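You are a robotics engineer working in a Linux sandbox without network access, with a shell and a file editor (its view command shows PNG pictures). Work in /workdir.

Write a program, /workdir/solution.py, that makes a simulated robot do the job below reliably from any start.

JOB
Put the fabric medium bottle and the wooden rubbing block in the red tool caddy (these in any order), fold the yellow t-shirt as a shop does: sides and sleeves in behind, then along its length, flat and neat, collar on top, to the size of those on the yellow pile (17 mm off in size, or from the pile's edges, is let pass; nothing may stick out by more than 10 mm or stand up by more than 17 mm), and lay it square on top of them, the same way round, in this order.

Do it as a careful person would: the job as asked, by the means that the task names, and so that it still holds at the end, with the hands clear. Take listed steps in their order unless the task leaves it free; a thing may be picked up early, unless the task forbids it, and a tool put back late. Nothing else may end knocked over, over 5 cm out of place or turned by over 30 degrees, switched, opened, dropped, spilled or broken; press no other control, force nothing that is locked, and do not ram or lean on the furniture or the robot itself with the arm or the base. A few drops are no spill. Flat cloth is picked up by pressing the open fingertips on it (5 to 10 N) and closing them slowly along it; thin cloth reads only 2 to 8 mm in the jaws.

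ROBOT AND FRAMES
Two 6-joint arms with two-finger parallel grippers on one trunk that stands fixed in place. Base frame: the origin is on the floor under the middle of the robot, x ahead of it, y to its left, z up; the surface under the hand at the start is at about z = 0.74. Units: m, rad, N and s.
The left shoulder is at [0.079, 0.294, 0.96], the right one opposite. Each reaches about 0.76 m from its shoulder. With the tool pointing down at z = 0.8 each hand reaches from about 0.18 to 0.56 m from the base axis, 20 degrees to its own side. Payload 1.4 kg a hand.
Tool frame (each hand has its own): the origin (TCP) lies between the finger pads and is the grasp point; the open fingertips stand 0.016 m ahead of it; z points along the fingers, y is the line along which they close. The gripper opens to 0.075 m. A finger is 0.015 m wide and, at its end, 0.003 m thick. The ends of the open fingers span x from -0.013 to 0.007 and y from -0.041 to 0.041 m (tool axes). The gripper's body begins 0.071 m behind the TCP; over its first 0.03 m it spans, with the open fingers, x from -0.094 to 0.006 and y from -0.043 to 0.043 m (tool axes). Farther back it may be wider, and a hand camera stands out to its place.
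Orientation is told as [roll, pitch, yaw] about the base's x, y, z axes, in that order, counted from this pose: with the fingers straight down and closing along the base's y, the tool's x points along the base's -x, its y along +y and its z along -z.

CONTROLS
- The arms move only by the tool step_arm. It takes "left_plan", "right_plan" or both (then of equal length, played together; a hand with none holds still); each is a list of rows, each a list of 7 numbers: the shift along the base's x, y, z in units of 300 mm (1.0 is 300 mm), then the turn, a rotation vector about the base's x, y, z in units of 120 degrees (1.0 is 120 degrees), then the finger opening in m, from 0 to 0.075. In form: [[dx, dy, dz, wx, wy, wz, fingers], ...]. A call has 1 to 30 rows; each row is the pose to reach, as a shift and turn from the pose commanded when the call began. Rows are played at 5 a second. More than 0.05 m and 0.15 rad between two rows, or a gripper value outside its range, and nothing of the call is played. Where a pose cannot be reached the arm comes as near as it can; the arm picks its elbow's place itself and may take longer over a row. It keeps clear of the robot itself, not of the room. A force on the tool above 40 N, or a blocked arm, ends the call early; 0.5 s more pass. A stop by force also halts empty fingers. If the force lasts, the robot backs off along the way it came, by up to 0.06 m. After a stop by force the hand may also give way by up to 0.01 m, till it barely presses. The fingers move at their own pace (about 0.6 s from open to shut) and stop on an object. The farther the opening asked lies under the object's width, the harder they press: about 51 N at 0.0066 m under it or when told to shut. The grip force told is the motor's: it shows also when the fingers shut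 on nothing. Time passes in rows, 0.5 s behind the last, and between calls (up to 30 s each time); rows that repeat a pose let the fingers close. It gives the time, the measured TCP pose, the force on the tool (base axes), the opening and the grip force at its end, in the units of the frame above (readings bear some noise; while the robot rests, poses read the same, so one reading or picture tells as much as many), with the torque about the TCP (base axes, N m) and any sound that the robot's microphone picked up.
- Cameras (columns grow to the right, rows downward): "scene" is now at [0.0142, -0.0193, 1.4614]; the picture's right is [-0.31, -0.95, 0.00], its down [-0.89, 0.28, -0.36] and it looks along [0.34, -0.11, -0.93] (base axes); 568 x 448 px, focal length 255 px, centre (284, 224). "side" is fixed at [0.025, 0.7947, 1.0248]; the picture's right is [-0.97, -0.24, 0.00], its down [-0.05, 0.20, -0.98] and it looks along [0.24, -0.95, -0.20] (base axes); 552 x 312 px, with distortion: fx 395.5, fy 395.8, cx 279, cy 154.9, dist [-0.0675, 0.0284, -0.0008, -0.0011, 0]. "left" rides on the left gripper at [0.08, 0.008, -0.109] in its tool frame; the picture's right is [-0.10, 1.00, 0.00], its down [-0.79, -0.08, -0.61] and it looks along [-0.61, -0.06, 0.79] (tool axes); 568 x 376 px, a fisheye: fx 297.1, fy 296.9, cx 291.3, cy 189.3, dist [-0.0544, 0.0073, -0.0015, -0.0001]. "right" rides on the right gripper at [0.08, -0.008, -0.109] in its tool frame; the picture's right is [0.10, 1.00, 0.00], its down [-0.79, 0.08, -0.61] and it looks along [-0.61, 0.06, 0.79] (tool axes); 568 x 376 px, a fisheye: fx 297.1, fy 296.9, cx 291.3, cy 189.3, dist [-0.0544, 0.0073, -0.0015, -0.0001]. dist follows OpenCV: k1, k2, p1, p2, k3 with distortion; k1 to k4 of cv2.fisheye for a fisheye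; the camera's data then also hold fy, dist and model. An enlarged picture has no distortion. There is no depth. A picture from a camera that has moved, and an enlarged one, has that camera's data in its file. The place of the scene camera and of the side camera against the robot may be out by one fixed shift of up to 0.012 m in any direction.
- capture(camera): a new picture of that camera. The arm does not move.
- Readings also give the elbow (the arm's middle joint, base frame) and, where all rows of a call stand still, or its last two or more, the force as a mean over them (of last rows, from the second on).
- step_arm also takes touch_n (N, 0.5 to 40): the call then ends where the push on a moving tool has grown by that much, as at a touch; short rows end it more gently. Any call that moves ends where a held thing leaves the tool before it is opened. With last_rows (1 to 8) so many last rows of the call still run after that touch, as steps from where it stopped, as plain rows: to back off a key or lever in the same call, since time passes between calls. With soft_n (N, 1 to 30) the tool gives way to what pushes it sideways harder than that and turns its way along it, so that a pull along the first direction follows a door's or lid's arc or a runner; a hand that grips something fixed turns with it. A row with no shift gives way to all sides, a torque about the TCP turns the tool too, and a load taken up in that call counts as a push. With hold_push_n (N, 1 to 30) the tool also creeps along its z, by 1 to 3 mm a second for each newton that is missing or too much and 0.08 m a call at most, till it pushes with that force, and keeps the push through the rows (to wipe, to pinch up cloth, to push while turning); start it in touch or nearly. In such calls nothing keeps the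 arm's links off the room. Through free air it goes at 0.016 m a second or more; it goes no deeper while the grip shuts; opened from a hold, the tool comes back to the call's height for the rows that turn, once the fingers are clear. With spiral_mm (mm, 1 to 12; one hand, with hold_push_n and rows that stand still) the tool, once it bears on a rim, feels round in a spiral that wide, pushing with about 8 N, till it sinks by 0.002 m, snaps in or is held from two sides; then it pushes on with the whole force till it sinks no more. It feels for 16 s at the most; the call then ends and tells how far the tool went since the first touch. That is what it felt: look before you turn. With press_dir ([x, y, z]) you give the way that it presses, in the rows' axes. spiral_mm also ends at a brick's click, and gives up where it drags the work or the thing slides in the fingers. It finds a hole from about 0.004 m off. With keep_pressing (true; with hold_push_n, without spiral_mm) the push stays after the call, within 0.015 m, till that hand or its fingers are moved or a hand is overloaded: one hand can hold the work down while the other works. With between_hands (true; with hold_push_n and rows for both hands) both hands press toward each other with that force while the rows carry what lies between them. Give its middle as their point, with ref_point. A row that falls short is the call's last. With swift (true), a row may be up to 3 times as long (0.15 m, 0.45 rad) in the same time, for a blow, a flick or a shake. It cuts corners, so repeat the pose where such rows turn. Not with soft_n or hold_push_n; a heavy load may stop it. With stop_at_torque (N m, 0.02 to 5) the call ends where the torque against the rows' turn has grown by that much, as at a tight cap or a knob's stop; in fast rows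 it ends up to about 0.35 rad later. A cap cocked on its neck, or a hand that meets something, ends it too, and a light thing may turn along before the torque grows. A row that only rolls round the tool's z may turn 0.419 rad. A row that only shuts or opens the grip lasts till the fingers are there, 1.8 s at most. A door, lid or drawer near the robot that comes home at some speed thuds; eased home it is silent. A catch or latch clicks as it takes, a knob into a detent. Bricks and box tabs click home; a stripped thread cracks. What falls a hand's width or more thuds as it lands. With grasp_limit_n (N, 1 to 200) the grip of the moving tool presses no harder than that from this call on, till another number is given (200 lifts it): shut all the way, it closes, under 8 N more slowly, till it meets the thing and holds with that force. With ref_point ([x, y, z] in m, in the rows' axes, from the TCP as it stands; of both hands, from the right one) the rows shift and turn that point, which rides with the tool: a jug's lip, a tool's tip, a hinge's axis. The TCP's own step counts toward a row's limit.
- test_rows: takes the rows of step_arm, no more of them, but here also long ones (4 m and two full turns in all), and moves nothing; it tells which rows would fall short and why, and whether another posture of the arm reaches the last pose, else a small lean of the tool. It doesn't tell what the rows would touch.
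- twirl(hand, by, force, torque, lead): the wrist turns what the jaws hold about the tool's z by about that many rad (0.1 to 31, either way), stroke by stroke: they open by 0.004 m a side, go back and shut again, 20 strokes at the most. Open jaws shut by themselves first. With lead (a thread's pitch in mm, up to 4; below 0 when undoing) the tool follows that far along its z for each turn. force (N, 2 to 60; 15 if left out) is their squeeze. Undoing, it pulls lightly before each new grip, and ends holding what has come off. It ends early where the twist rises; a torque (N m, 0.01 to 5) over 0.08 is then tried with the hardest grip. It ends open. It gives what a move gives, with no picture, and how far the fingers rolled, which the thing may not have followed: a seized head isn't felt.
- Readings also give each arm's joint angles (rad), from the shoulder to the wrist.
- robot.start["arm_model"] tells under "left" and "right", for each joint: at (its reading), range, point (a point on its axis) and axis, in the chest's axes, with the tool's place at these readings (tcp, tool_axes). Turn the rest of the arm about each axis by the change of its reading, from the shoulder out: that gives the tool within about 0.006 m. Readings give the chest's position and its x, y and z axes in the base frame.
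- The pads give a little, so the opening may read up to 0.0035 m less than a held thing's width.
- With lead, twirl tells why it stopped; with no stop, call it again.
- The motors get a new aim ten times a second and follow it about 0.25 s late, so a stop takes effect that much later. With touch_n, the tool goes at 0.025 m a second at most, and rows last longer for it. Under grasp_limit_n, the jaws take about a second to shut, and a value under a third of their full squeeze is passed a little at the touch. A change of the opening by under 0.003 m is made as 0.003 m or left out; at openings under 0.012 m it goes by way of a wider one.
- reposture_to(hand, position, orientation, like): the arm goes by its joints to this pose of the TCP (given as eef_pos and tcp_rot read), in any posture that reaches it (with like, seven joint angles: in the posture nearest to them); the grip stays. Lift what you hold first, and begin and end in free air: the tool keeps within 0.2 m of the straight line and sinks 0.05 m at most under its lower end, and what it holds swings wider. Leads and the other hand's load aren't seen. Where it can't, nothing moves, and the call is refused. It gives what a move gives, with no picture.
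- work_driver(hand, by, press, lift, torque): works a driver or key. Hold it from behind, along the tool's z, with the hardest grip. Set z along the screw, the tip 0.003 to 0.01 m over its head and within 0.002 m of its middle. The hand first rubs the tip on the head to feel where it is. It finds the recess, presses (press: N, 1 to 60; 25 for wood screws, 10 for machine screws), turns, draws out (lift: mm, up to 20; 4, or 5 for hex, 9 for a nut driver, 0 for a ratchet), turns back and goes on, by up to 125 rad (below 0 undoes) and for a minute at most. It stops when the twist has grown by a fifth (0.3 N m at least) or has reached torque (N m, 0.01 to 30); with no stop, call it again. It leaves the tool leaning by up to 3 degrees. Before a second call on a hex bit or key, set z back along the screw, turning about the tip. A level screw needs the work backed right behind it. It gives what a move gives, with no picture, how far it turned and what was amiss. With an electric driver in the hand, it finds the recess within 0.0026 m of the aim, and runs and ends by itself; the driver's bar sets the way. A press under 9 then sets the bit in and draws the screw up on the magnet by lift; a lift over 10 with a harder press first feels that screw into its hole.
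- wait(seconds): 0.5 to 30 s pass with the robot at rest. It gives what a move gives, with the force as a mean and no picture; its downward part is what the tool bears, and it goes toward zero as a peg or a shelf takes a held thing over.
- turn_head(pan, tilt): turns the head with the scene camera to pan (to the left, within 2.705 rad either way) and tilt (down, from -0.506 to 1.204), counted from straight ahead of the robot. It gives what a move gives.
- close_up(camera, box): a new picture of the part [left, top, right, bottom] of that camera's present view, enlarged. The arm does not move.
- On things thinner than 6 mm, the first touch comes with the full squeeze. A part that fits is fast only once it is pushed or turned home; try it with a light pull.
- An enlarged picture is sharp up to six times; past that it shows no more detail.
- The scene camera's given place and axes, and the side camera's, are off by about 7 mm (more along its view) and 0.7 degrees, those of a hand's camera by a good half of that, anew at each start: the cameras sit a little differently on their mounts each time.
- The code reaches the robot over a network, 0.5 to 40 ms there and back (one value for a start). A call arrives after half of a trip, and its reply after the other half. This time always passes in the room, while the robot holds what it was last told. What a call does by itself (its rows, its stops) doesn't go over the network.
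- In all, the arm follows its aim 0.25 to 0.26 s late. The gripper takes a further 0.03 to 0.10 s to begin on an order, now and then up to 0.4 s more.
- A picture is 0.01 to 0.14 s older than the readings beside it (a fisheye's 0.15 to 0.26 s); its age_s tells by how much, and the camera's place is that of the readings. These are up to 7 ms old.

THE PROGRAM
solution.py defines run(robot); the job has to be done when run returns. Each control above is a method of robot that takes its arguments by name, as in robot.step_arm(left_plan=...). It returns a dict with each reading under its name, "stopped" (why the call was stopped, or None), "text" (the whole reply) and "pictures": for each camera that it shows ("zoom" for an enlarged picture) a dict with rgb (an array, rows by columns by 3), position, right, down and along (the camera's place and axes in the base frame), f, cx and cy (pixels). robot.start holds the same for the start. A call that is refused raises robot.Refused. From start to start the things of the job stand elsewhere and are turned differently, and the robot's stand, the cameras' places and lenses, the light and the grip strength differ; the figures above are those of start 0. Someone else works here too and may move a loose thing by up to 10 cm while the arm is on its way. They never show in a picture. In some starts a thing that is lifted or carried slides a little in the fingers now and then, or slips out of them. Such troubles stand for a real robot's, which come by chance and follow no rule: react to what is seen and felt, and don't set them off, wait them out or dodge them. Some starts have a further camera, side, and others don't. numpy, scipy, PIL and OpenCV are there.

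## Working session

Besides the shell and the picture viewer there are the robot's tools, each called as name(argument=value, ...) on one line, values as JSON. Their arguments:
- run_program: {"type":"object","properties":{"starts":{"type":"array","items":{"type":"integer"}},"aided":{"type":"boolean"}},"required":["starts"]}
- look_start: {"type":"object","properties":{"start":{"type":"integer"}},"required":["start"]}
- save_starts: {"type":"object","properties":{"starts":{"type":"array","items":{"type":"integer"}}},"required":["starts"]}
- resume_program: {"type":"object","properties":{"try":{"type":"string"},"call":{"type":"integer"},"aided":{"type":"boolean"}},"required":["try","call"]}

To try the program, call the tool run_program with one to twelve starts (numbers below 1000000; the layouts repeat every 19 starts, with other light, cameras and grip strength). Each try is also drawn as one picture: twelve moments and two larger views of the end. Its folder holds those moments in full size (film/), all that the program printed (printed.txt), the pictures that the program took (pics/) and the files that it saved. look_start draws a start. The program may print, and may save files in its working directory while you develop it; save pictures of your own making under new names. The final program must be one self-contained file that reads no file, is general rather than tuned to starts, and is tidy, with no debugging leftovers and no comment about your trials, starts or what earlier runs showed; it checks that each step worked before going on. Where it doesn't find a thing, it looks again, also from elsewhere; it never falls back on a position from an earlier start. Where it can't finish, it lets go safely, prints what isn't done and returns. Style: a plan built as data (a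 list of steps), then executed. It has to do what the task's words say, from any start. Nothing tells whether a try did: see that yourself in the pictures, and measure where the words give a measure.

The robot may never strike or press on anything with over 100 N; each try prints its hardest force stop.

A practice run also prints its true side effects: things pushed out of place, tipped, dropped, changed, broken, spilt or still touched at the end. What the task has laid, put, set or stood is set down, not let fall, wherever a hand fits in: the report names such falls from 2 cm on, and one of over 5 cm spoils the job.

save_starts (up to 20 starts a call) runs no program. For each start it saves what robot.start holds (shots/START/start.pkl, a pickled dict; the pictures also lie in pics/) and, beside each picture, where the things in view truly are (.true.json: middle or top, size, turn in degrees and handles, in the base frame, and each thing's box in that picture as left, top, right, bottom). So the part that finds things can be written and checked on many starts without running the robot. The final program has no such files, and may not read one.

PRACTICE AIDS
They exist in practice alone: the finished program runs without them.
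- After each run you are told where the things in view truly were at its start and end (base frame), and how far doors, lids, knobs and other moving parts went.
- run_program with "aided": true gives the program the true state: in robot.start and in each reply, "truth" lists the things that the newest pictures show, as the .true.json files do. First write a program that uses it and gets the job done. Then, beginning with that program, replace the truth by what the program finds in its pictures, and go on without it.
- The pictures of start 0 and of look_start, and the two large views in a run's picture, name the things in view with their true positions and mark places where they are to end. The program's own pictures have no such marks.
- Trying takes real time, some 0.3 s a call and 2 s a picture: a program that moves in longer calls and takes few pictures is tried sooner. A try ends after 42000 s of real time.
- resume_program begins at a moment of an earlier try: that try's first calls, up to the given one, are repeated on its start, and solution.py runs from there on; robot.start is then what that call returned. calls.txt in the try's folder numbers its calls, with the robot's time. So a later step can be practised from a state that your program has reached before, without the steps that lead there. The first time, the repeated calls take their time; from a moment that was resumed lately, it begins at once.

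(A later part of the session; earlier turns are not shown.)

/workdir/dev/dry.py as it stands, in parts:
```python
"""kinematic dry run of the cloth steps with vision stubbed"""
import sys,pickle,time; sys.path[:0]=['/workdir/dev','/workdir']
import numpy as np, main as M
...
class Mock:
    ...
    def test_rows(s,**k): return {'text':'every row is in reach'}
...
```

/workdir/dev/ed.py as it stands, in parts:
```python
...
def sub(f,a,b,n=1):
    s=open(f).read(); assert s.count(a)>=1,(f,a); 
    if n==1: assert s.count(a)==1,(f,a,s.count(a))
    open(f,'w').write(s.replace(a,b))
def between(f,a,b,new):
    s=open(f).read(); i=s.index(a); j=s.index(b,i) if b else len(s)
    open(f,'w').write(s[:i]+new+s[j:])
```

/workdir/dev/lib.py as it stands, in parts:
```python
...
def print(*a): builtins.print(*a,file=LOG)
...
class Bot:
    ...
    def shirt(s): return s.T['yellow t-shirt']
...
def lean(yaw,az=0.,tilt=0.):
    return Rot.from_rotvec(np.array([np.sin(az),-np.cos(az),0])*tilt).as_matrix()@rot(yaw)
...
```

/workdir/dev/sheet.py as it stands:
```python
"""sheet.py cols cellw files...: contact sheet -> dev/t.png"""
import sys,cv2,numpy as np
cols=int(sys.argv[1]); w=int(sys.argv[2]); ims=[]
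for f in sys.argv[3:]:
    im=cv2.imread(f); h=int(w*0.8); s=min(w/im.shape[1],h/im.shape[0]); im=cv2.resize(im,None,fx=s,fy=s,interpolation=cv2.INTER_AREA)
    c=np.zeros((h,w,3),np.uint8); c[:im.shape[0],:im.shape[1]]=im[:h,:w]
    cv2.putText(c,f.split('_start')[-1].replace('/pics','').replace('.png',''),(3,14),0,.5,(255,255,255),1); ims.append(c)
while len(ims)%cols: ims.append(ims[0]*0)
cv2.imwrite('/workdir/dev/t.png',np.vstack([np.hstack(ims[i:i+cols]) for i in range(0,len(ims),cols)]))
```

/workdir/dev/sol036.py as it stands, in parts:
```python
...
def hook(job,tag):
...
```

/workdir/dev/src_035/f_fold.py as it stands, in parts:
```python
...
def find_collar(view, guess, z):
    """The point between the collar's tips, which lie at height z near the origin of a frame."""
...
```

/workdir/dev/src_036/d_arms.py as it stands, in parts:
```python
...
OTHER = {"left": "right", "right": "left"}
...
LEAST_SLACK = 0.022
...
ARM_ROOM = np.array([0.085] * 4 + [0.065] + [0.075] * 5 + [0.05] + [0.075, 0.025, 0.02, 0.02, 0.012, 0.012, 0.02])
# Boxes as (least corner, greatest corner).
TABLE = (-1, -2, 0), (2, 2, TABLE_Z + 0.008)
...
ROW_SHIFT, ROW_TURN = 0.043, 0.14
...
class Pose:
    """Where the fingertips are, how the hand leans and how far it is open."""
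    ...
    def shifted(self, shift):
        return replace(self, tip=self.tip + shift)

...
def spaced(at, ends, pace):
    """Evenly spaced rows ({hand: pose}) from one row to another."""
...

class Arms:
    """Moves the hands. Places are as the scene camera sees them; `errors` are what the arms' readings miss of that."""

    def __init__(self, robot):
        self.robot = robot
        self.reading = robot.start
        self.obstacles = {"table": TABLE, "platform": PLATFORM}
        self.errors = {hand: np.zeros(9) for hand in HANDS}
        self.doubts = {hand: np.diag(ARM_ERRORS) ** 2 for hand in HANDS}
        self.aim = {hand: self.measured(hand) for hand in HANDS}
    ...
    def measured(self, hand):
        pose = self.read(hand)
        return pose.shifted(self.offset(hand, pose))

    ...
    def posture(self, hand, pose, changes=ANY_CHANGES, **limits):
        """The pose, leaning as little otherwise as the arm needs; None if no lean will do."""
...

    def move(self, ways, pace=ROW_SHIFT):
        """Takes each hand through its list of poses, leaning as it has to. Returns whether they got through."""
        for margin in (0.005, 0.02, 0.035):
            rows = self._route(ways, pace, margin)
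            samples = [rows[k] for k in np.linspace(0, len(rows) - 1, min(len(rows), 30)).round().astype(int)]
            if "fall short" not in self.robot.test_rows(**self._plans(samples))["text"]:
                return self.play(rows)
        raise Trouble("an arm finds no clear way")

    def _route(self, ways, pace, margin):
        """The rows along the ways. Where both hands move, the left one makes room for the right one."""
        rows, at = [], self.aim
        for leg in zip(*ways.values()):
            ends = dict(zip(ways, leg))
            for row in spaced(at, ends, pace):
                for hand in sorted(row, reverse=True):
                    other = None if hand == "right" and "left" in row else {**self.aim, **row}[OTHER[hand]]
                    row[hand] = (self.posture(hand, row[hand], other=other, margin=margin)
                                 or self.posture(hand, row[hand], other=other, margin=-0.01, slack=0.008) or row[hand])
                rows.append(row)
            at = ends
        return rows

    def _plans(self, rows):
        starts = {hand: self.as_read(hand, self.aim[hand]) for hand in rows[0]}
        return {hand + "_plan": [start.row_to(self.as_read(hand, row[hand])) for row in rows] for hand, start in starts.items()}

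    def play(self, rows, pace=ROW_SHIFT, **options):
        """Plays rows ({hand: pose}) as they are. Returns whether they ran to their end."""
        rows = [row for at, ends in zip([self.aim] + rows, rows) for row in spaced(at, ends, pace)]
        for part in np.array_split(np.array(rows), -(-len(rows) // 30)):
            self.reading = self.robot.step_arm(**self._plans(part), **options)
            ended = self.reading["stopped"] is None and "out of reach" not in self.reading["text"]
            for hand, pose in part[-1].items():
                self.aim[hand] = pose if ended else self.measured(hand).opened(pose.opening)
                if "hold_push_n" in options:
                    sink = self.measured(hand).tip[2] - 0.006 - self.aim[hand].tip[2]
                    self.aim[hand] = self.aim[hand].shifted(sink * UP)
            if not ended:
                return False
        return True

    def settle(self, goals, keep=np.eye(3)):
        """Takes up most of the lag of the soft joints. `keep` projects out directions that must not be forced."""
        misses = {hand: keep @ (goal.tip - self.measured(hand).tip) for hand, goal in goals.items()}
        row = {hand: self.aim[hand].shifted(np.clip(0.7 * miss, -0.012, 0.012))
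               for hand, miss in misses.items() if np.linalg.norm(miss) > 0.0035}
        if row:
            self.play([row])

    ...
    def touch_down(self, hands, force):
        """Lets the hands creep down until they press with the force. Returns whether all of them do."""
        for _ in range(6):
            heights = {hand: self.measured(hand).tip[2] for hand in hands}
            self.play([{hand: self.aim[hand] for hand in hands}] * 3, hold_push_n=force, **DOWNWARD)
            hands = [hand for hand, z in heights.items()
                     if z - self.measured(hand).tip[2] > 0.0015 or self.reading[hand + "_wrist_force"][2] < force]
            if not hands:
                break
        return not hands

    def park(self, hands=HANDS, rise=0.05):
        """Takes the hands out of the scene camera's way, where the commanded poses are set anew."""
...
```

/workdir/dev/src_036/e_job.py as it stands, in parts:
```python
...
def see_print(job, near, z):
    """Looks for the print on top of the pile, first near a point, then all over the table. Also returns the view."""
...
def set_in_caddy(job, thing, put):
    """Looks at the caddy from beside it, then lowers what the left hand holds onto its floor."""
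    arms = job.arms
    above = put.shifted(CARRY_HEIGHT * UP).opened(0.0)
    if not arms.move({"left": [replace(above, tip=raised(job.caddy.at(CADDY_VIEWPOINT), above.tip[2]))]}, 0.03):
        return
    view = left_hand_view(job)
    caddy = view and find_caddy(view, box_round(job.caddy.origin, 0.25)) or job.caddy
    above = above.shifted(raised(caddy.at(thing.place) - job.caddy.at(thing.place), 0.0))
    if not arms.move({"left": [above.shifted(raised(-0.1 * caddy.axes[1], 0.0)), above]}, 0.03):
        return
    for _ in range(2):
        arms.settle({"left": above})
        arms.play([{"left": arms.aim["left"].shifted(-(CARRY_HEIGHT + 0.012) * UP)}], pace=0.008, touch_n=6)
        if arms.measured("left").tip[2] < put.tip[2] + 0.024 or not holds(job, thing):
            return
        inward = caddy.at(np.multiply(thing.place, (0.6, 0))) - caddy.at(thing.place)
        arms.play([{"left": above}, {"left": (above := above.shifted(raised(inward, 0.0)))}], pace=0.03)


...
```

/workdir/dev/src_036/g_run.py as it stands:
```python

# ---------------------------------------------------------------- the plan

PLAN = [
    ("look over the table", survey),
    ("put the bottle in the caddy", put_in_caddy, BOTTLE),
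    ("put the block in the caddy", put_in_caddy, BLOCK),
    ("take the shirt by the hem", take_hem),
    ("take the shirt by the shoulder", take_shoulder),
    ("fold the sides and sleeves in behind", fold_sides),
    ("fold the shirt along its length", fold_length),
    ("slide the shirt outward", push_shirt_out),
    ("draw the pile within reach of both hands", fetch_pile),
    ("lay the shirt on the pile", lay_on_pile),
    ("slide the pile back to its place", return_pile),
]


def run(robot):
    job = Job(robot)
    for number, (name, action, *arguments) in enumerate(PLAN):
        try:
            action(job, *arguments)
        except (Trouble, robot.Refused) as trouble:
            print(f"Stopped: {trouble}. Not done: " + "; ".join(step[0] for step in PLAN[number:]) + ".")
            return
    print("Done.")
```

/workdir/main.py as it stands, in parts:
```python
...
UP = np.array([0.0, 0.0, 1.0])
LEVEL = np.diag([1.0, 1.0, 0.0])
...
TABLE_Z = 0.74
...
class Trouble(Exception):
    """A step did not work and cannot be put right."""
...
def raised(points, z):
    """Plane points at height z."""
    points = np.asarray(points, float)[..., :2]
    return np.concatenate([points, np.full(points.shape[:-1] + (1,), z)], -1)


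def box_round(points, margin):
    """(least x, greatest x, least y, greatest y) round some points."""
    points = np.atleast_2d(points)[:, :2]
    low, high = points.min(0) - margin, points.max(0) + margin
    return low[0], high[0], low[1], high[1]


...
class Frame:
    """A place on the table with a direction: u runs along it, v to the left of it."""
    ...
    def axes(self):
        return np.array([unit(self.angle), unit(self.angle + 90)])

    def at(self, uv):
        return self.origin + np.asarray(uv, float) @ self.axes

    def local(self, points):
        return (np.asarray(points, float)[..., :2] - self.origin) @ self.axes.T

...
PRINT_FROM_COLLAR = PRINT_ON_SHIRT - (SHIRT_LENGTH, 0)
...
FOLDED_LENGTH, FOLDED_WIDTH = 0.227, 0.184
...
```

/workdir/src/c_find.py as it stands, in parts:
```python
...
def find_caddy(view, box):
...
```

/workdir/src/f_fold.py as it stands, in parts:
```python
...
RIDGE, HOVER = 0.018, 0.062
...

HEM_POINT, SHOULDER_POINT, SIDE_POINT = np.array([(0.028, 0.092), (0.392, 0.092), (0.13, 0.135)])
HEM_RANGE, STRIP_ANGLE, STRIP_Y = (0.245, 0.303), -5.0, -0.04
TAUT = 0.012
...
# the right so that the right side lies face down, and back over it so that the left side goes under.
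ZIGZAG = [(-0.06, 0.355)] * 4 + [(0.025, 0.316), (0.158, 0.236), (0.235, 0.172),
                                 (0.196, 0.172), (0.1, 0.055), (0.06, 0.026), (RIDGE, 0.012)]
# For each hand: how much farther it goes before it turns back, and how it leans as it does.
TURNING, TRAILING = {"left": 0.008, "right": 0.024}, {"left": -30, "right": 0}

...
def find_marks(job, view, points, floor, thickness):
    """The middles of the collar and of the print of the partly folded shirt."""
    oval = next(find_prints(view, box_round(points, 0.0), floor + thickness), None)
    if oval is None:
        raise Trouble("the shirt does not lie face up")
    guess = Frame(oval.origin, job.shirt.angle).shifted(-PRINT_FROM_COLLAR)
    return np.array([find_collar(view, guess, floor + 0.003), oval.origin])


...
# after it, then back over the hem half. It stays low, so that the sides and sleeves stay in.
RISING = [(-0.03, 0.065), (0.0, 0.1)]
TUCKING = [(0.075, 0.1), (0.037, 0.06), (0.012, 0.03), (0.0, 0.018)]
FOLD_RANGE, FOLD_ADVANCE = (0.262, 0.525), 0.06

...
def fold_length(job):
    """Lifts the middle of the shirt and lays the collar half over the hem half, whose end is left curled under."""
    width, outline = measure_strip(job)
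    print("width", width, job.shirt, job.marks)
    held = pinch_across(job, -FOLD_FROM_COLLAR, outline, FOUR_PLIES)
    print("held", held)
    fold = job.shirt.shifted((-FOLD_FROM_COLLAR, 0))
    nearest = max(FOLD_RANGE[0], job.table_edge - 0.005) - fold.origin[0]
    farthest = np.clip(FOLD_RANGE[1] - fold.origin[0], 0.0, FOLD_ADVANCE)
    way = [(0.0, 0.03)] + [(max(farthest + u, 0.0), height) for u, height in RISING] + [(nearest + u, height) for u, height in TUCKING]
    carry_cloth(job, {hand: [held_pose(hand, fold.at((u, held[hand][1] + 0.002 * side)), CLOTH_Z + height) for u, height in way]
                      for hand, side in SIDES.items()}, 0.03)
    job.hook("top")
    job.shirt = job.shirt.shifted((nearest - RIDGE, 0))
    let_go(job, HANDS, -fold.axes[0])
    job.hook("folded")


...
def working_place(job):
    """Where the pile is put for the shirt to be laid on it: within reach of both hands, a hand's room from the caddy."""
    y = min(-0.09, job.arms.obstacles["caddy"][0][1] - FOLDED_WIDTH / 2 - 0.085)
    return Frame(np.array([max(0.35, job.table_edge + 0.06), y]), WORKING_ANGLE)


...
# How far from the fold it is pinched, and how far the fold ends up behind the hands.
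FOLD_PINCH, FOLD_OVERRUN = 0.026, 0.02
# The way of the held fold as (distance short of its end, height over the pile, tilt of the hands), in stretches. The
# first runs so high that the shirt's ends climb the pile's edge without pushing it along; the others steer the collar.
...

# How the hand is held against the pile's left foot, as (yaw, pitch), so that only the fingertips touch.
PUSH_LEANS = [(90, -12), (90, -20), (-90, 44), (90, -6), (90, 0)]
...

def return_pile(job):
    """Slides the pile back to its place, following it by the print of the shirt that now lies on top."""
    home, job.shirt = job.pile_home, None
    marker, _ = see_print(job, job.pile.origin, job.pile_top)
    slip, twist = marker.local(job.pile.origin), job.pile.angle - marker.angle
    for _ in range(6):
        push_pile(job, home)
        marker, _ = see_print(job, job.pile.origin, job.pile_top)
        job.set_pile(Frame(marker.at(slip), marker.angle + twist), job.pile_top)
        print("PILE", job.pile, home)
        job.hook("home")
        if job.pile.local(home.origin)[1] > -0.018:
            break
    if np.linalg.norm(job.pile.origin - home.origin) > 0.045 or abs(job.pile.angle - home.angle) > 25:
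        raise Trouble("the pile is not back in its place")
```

```bash
cd /workdir; cat > /tmp/e37.py <<'EOF'
import sys; sys.path.insert(0,'/workdir/dev')
from ed import *
D='/workdir/src/d_arms.py'; E='/workdir/src/e_job.py'; F='/workdir/src/f_fold.py'; G='/workdir/src/g_run.py'
between(D,'    def move(self, ways','    def _plans','''    def move(self, ways, pace=ROW_SHIFT):
        """Takes each hand through its list of poses, leaning as it has to. Returns False if they are stopped."""
        wanted = filled(self.aim, [dict(zip(ways, leg)) for leg in zip(*ways.values())], pace)
        for margin in ARM_MARGINS:
            rows = [self._leaning(row, margin) for row in wanted]
            samples = [rows[k] for k in np.linspace(0, len(rows) - 1, min(len(rows), 30)).round().astype(int)]
            if "fall short" in self.robot.test_rows(**self._plans(samples))["text"]:
                continue
            if self.play(rows) or self.reading["stopped"]:
                return self.reading["stopped"] is None
            gaps = [sum(np.linalg.norm(row[hand].tip - self.aim[hand].tip) for hand in row) for row in wanted]
            wanted = wanted[np.argmin(gaps):]
        raise Trouble("an arm finds no clear way")

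    def _leaning(self, row, margin):
        """The row, with leans that the arms can take. Where both hands move, the left one makes room for the right one."""
        row = dict(row)
        for hand in sorted(row, reverse=True):
            other = None if hand == "right" and "left" in row else {**self.aim, **row}[OTHER[hand]]
            for room, slack in ((margin, LEAST_SLACK), (margin / 2, LEAST_SLACK), (0.0, 0.015), (-0.01, 0.008)):
                pose = self.posture(hand, row[hand], other=other, margin=room, slack=slack)
                if pose:
                    row[hand] = pose
                    break
        return row

''')
sub(D,'''        rows = [row for at, ends in zip([self.aim] + rows, rows) for row in spaced(at, ends, pace)]
''','''        rows = filled(self.aim, rows, pace)
''')
sub(D,'''class Arms:
''','''def filled(start, rows, pace):
    """Some rows with as many more between them as a pace needs."""
    return [row for at, ends in zip([start] + rows, rows) for row in spaced(at, ends, pace)]


class Arms:
''')
sub(D,'''# Boxes as (least''','''ARM_MARGINS = (0.016, 0.028, 0.04, 0.004)
# Boxes as (least''')
sub(D,'''        for _ in range(6):
            heights''','''        for _ in range(9):
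            heights''')
sub(D,'''            hands = [hand for hand, z in heights.items()
                     if z - self.measured(hand).tip[2] > 0.0015 or self.reading[hand + "_wrist_force"][2] < force]
''','''            hands = [hand for hand, z in heights.items()
                     if self.reading[hand + "_wrist_force"][2] < force + 8 * (z - self.measured(hand).tip[2] > 0.0015)]
''')
sub(E,'''    caddy = view and find_caddy(view, box_round(job.caddy.origin, 0.25)) or job.caddy
''','''    seen = view and find_caddy(view, box_round(job.caddy.origin, 0.25))
    caddy = seen if seen and np.linalg.norm(seen.origin - job.caddy.origin) > 0.04 else job.caddy
''')
sub(F,'(0.028, 0.092), (0.392, 0.092)','(0.028, 0.098), (0.392, 0.098)')
sub(F,'-5.0, -0.04','-5.0, -0.03')
between(F,'ZIGZAG = ','# For each hand: how much','''ZIGZAG = [(-0.044, 0.361)] * 4 + [(0.041, 0.322), (0.174, 0.242), (0.251, 0.178),
                                  (0.212, 0.178), (0.106, 0.058), (0.06, 0.026), (RIDGE, 0.012)]
''')
sub(F,'{"left": 0.008, "right": 0.024}','{"left": 0.0, "right": 0.016}')
sub(F,'RISING = [(-0.03, 0.065), (0.0, 0.1)]','RISING = [(-0.03, 0.085), (0.0, 0.14)]')
sub(F,'TUCKING = [(0.075, 0.1), (0.037, 0.06), (0.012, 0.03), (0.0, 0.018)]','TUCKING = [(0.11, 0.14), (0.055, 0.085), (0.02, 0.04), (0.0, 0.018)]')
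sub(F,'(0.262, 0.525), 0.06','(0.262, 0.525), 0.025')
sub(F,'job.table_edge - 0.005) - fold','job.table_edge + 0.02) - fold')
sub(F,'''    guess = Frame(oval.origin, job.shirt.angle).shifted(-PRINT_FROM_COLLAR)
    return np.array([find_collar(view, guess, floor + 0.003), oval.origin])''','''    return np.array([find_collar(view, oval.shifted(-PRINT_FROM_COLLAR), floor + 0.003), oval.origin])''')
sub(F,'0.026, 0.02\n','0.026, 0.025\n')
sub(F,'max(0.35, job.table_edge + 0.06)','max(0.357, job.table_edge + 0.06)')
between(F,'# How the hand is held against the pile','def return_pile','''# How the hand is held against the pile's left foot, so that only the fingertips touch, and how it may lean otherwise.
PUSH_LEAN = np.array([90, -12, 0])
PUSH_CHANGES = np.array([(-yaw, pitch, 0) for yaw in range(0, 32, 2) for pitch in sorted(range(-14, 13, 2), key=abs)])
PUSH_GAP, PUSH_DOWN, PUSH_HEIGHT, PUSH_SPOT = 0.014, 4, 0.008, (0.003, FOLDED_WIDTH / 2 + 0.01)
# The sharpest turn that a pushed pile follows, in degrees a metre, and how far ahead it is steered.
SHARPEST_TURN, LOOK_AHEAD = 200, 0.12


def stroke(job, goal):
    """The right hand's poses for one push toward goal, and where the pile is then.

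    A pushed pile goes square to the two fingertips, so it is steered like a cart, as far as the wrist turns.
    """
    distance, lane = -job.pile.local(goal.origin)[1], Frame(goal.origin, goal.angle / 2)
    length = PUSH_GAP + (distance if distance < 0.17 else min(0.24, distance - 0.09))
    count = 2 + int(length / 0.02)
    poses, end, ahead = [], job.pile, job.pile.shifted((0, PUSH_GAP))
    for _ in range(count + 1):
        pose = Pose(raised(ahead.at(PUSH_SPOT), TABLE_Z + 0.01), PUSH_LEAN + (ahead.angle, 0, 0), 0.075)
        pose = job.arms.posture("right", pose, PUSH_CHANGES, slack=0.016)
        if pose is None:
            break
        poses.append(pose)
        end = Frame(ahead.origin, pose.lean[0] - PUSH_LEAN[0])
        wanted = lane.angle - np.clip(np.degrees(lane.local(end.origin)[0] / LOOK_AHEAD), -25, 25)
        turn = np.clip((wanted - end.angle) * count / length, -SHARPEST_TURN, SHARPEST_TURN)
        ahead = Frame(end.at((0, -length / count)), end.angle + turn * length / count)
    return poses, end


def push_pile(job, goal):
    """Slides the pile toward goal with the fingertips against its foot, just clear of the table."""
    arms = job.arms
    poses, end = stroke(job, goal)
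    if len(poses) < 3:
        raise Trouble("the hand does not get beside the pile")
    arms.move({"right": [poses[0].shifted(0.11 * UP)]})
    arms.settle({"right": poses[0]}, keep=LEVEL)
    arms.play([{"right": replace(arms.aim["right"], tip=raised(arms.aim["right"].tip, TABLE_Z + 0.016))}], pace=0.02)
    if arms.touch_down(["right"], PUSH_DOWN) and arms.measured("right").tip[2] < TABLE_Z + 0.03:
        level = arms.measured("right").tip[2] + PUSH_HEIGHT - poses[0].tip[2]
        if arms.play([{"right": pose.shifted(level * UP)} for pose in poses]):
            arms.settle({"right": poses[-1]}, keep=LEVEL)
        job.pile = end
        arms.play([{"right": arms.aim["right"].shifted(raised(0.025 * end.axes[1], 0.012))}])
    arms.park(["right"], rise=0.1)


''')
between(F,'def return_pile',None,'''def return_pile(job):
    """Slides the pile back to its place, following it by the print of the shirt that lies on top."""
    home, job.shirt = job.pile_home, None
    del job.arms.obstacles["pile"]
    marker, _ = see_print(job, job.pile.origin, job.pile_top)
    slip, twist = marker.local(job.pile.origin), job.pile.angle - marker.angle
    for _ in range(6):
        if job.pile.local(home.origin)[1] > -0.018:
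            break
        push_pile(job, home)
        marker, _ = see_print(job, job.pile.origin, job.pile_top)
        job.pile = Frame(marker.at(slip), marker.angle + twist)
        print("PILE", job.pile, home)
        job.hook("home")
    if np.linalg.norm(job.pile.origin - home.origin) > 0.045 or abs(job.pile.angle - home.angle) > 25:
        raise Trouble("the pile is not back in its place")
''')
EOF
python3 /tmp/e37.py && sh dev/build.sh && time python3 dev/dry.py 12 2 14 9 3 17 -p
```

```text
== 12 (0.193, -0.24, 0.345, -0.611, 5)
  take_hem        t=10 cpu=0.3 {'slackL': 0.031, 'slackR': 0.095, 'gap': 0.08, 'room': 0.001, 'turn': 0} [ 0.221 -0.142  0.751] [ 0.42 -0.42  1.28] [  0.   0. -16.] [-15.  80.   0.]
  take_shoulder   t=8 cpu=0.2 {'slackL': 0.112, 'slackR': 0.039, 'gap': 0.03, 'room': 0.006, 'turn': 0} [ 0.221 -0.142  0.751] [ 0.585 -0.142  0.741] [  0.   0. -16.] [ 0. 25.  0.]
  fold_sides      t=21 cpu=5.3 {'slackL': 0.022, 'slackR': 0.022, 'gap': 0.015, 'room': 0.006, 'turn': 0}
  fold_length     t=19 cpu=1.1 {'slackL': 0.023, 'slackR': 0.097, 'gap': 0.052, 'room': -0.001, 'turn': 0}
  push_shirt_out  t=14 cpu=0.5 {'slackL': 0.172, 'slackR': 0.023, 'gap': 0.335, 'room': 0.012, 'turn': 0}
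  fetch_pile      t=17 cpu=0.5 {'slackL': 0.172, 'slackR': 0.06, 'gap': 0.338, 'room': 0.075, 'turn': 0} [ 0.357 -0.097] -3
  lay_on_pile     t=21 cpu=1.3 {'slackL': 0.022, 'slackR': 0.097, 'gap': 0.043, 'room': 0.0, 'turn': 0} [ 0.357 -0.097] -3
      pile [ 0.357 -0.097] -3 [-15.  80.   0.]
      pile [ 0.336 -0.335] 1 [-15.  80.   0.]
      pile [ 0.341 -0.521] 2 [-15.  80.   0.]
      pile [ 0.345 -0.611] 2 [-15.  80.   0.]
  return_pile     t=55 cpu=2.2 {'slackL': 0.172, 'slackR': 0.019, 'gap': 0.192, 'room': 0.015, 'turn': 0} [ 0.345 -0.611] 2
== 2 (0.293, -0.29, 0.425, -0.682, 3)
  take_hem        t=24 cpu=0.8 {'slackL': 0.021, 'slackR': 0.095, 'gap': 0.117, 'room': 0.005, 'turn': 0} [ 0.268 -0.127  0.751] [ 0.42 -0.42  1.28] [  0.   0. -13.] [-15.  80.   0.]
  take_shoulder   t=8 cpu=0.1 {'slackL': 0.089, 'slackR': 0.022, 'gap': 0.025, 'room': 0.008, 'turn': 0} [ 0.268 -0.127  0.751] [ 0.632 -0.127  0.742] [  0.   0. -13.] [ 0. 31.  0.]
  fold_sides      t=21 cpu=3.2 {'slackL': 0.025, 'slackR': 0.022, 'gap': 0.016, 'room': 0.009, 'turn': 0}
  fold_length     t=19 cpu=0.7 {'slackL': 0.022, 'slackR': 0.088, 'gap': 0.035, 'room': 0.002, 'turn': 0}
  push_shirt_out  t=14 cpu=0.3 {'slackL': 0.171, 'slackR': 0.022, 'gap': 0.344, 'room': 0.024, 'turn': 0}
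  fetch_pile      t=17 cpu=0.3 {'slackL': 0.171, 'slackR': 0.024, 'gap': 0.363, 'room': 0.028, 'turn': 0} [ 0.357 -0.147] -3
  lay_on_pile     t=22 cpu=0.8 {'slackL': 0.023, 'slackR': 0.097, 'gap': 0.022, 'room': -0.001, 'turn': 0} [ 0.357 -0.147] -3
      pile [ 0.357 -0.147] -3 [-15.  80.   0.]
      pile [ 0.407 -0.38 ] 7 [-15.  80.   0.]
      pile [ 0.422 -0.591] 2 [-15.  80.   0.]
      pile [ 0.424 -0.682] -2 [-15.  80.   0.]
  return_pile     t=59 cpu=1.4 {'slackL': 0.171, 'slackR': 0.0, 'gap': 0.222, 'room': 0.01, 'turn': 0} [ 0.424 -0.682] -2
== 14 (0.293, -0.29, 0.483, -0.669, -10)
  take_hem        t=24 cpu=0.7 {'slackL': 0.021, 'slackR': 0.095, 'gap': 0.117, 'room': 0.005, 'turn': 0} [ 0.268 -0.127  0.751] [ 0.42 -0.42  1.28] [  0.   0. -13.] [-15.  80.   0.]
  take_shoulder   t=8 cpu=0.1 {'slackL': 0.089, 'slackR': 0.022, 'gap': 0.025, 'room': 0.008, 'turn': 0} [ 0.268 -0.127  0.751] [ 0.632 -0.127  0.742] [  0.   0. -13.] [ 0. 31.  0.]
  fold_sides      t=21 cpu=3.3 {'slackL': 0.025, 'slackR': 0.022, 'gap': 0.016, 'room': 0.009, 'turn': 0}
  fold_length     t=19 cpu=0.7 {'slackL': 0.022, 'slackR': 0.088, 'gap': 0.035, 'room': 0.002, 'turn': 0}
  push_shirt_out  t=14 cpu=0.3 {'slackL': 0.171, 'slackR': 0.022, 'gap': 0.344, 'room': 0.024, 'turn': 0}
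  fetch_pile      t=17 cpu=0.3 {'slackL': 0.171, 'slackR': 0.023, 'gap': 0.356, 'room': 0.018, 'turn': 0} [ 0.357 -0.147] -3
  lay_on_pile     t=22 cpu=0.8 {'slackL': 0.023, 'slackR': 0.097, 'gap': 0.022, 'room': -0.001, 'turn': 0} [ 0.357 -0.147] -3
      pile [ 0.357 -0.147] -3 [-15.  80.   0.]
      pile [ 0.418 -0.377] 20 [-15.  80.   0.]
      pile [ 0.476 -0.574] 4 [-15.  80.   0.]
      pile [ 0.477 -0.669] -2 [-15.  80.   0.]
  return_pile     t=60 cpu=1.4 {'slackL': 0.171, 'slackR': 0.023, 'gap': 0.222, 'room': 0.01, 'turn': 0} [ 0.477 -0.669] -2
== 9 (0.343, -0.19, 0.498, -0.587, 1)
  take_hem        t=10 cpu=0.6 {'slackL': 0.024, 'slackR': 0.095, 'gap': 0.203, 'room': 0.004, 'turn': 0} [ 0.236 -0.026  0.752] [ 0.42 -0.42  1.28] [ 0.  4. -7.] [-15.  80.   0.]
  take_shoulder   t=8 cpu=0.2 {'slackL': 0.177, 'slackR': 0.022, 'gap': 0.039, 'room': 0.004, 'turn': 0} [ 0.236 -0.026  0.752] [ 0.6   -0.026  0.742] [ 0.  4. -7.] [ 0. 33.  0.]
  fold_sides      t=21 cpu=3.4 {'slackL': 0.022, 'slackR': 0.022, 'gap': 0.015, 'room': 0.002, 'turn': 0}
  fold_length     t=18 cpu=0.8 {'slackL': 0.022, 'slackR': 0.073, 'gap': 0.048, 'room': 0.014, 'turn': 0}
  push_shirt_out  t=14 cpu=0.3 {'slackL': 0.172, 'slackR': 0.019, 'gap': 0.364, 'room': 0.046, 'turn': 0}
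  fetch_pile      t=17 cpu=0.3 {'slackL': 0.172, 'slackR': 0.025, 'gap': 0.318, 'room': 0.039, 'turn': 0} [ 0.358 -0.09 ] -3
  lay_on_pile     t=21 cpu=0.7 {'slackL': 0.023, 'slackR': 0.097, 'gap': 0.047, 'room': 0.0, 'turn': 0} [ 0.358 -0.09 ] -3
      pile [ 0.358 -0.09 ] -3 [-15.  80.   0.]
      pile [ 0.43  -0.316] 26 [-15.  80.   0.]
      pile [ 0.487 -0.49 ] 7 [-15.  80.   0.]
      pile [ 0.494 -0.587] 3 [-15.  80.   0.]
  return_pile     t=58 cpu=1.3 {'slackL': 0.172, 'slackR': 0.019, 'gap': 0.192, 'room': 0.036, 'turn': 0} [ 0.494 -0.587] 3
== 3 (0.193, -0.19, 0.321, -0.572, 14)
  take_hem        t=9 cpu=0.1 {'slackL': 0.074, 'slackR': 0.095, 'gap': 0.124, 'room': 0.003, 'turn': 0} [ 0.221 -0.092  0.751] [ 0.42 -0.42  1.28] [  0.   0. -10.] [-15.  80.   0.]
  take_shoulder   t=8 cpu=0.1 {'slackL': 0.131, 'slackR': 0.025, 'gap': 0.028, 'room': 0.009, 'turn': 0} [ 0.221 -0.092  0.751] [ 0.585 -0.092  0.741] [  0.   0. -10.] [ 0. 25.  0.]
  fold_sides      t=20 cpu=3.4 {'slackL': 0.022, 'slackR': 0.022, 'gap': 0.015, 'room': 0.006, 'turn': 0}
  fold_length     t=18 cpu=0.6 {'slackL': 0.023, 'slackR': 0.097, 'gap': 0.052, 'room': 0.002, 'turn': 0}
  push_shirt_out  t=14 cpu=0.3 {'slackL': 0.172, 'slackR': 0.02, 'gap': 0.335, 'room': 0.012, 'turn': 0}
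  fetch_pile      t=17 cpu=0.3 {'slackL': 0.172, 'slackR': 0.097, 'gap': 0.331, 'room': 0.069, 'turn': 0} [ 0.357 -0.09 ] -3
  lay_on_pile     t=21 cpu=0.8 {'slackL': 0.023, 'slackR': 0.097, 'gap': 0.043, 'room': 0.0, 'turn': 0} [ 0.357 -0.09 ] -3
      pile [ 0.357 -0.09 ] -3 [-15.  80.   0.]
      pile [ 0.305 -0.323] -1 [-15.  80.   0.]
      pile [ 0.312 -0.481] 6 [-15.  80.   0.]
      pile [ 0.322 -0.572] 6 [-15.  80.   0.]
  return_pile     t=55 cpu=1.2 {'slackL': 0.172, 'slackR': 0.02, 'gap': 0.192, 'room': 0.021, 'turn': 0} [ 0.322 -0.572] 6
== 17 (0.193, -0.24, 0.324, -0.644, 5)
  take_hem        t=10 cpu=0.2 {'slackL': 0.031, 'slackR': 0.095, 'gap': 0.08, 'room': 0.001, 'turn': 0} [ 0.221 -0.142  0.751] [ 0.42 -0.42  1.28] [  0.   0. -16.] [-15.  80.   0.]
  take_shoulder   t=8 cpu=0.1 {'slackL': 0.112, 'slackR': 0.039, 'gap': 0.03, 'room': 0.006, 'turn': 0} [ 0.221 -0.142  0.751] [ 0.585 -0.142  0.741] [  0.   0. -16.] [ 0. 25.  0.]
  fold_sides      t=21 cpu=3.3 {'slackL': 0.022, 'slackR': 0.022, 'gap': 0.015, 'room': 0.006, 'turn': 0}
  fold_length     t=19 cpu=0.6 {'slackL': 0.023, 'slackR': 0.097, 'gap': 0.052, 'room': -0.001, 'turn': 0}
  push_shirt_out  t=14 cpu=0.3 {'slackL': 0.172, 'slackR': 0.023, 'gap': 0.335, 'room': 0.012, 'turn': 0}
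  fetch_pile      t=18 cpu=0.3 {'slackL': 0.172, 'slackR': 0.052, 'gap': 0.338, 'room': 0.042, 'turn': 0} [ 0.357 -0.097] -3
  lay_on_pile     t=21 cpu=0.7 {'slackL': 0.022, 'slackR': 0.097, 'gap': 0.043, 'room': 0.0, 'turn': 0} [ 0.357 -0.097] -3
      pile [ 0.357 -0.097] -3 [-15.  80.   0.]
      pile [ 0.317 -0.333] -1 [-15.  80.   0.]
      pile [ 0.321 -0.554] 2 [-15.  80.   0.]
      pile [ 0.323 -0.644] -3 [-15.  80.   0.]
  return_pile     t=57 cpu=1.2 {'slackL': 0.172, 'slackR': 0.019, 'gap': 0.192, 'room': 0.015, 'turn': 0} [ 0.323 -0.644] -3
real	0m49.611s
user	0m49.250s
sys	0m0.564s
```

```bash
cd /workdir; ls shots/3/pics shots/0/pics shots/12/pics shots/17/pics shots/5/pics; python3 dev/sheet.py 2 700 $(ls shots/{0,3,5,12,17}/pics/*side.png 2>/dev/null | head -2) shots/3/pics/*scene.png shots/17/pics/*scene.png
```

```text
shots/0/pics:
000_left.json
000_left.png
000_left.true.json
000_right.json
000_right.png
000_right.true.json
000_scene.json
000_scene.png
000_scene.true.json
000_side.json
000_side.png
000_side.true.json

shots/12/pics:
000_left.json
000_left.png
000_left.true.json
000_right.json
000_right.png
000_right.true.json
000_scene.json
000_scene.png
000_scene.true.json
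000_side.json
000_side.png
000_side.true.json

shots/17/pics:
000_left.json
000_left.png
000_left.true.json
000_right.json
000_right.png
000_right.true.json
000_scene.json
000_scene.png
000_scene.true.json
000_side.json
000_side.png
000_side.true.json

shots/3/pics:
000_left.json
000_left.png
000_left.true.json
000_right.json
000_right.png
000_right.true.json
000_scene.json
000_scene.png
000_scene.true.json
000_side.json
000_side.png
000_side.true.json

shots/5/pics:
000_left.json
000_left.png
000_left.true.json
000_right.json
000_right.png
000_right.true.json
000_scene.json
000_scene.png
000_scene.true.json
000_side.json
000_side.png
000_side.true.json
```

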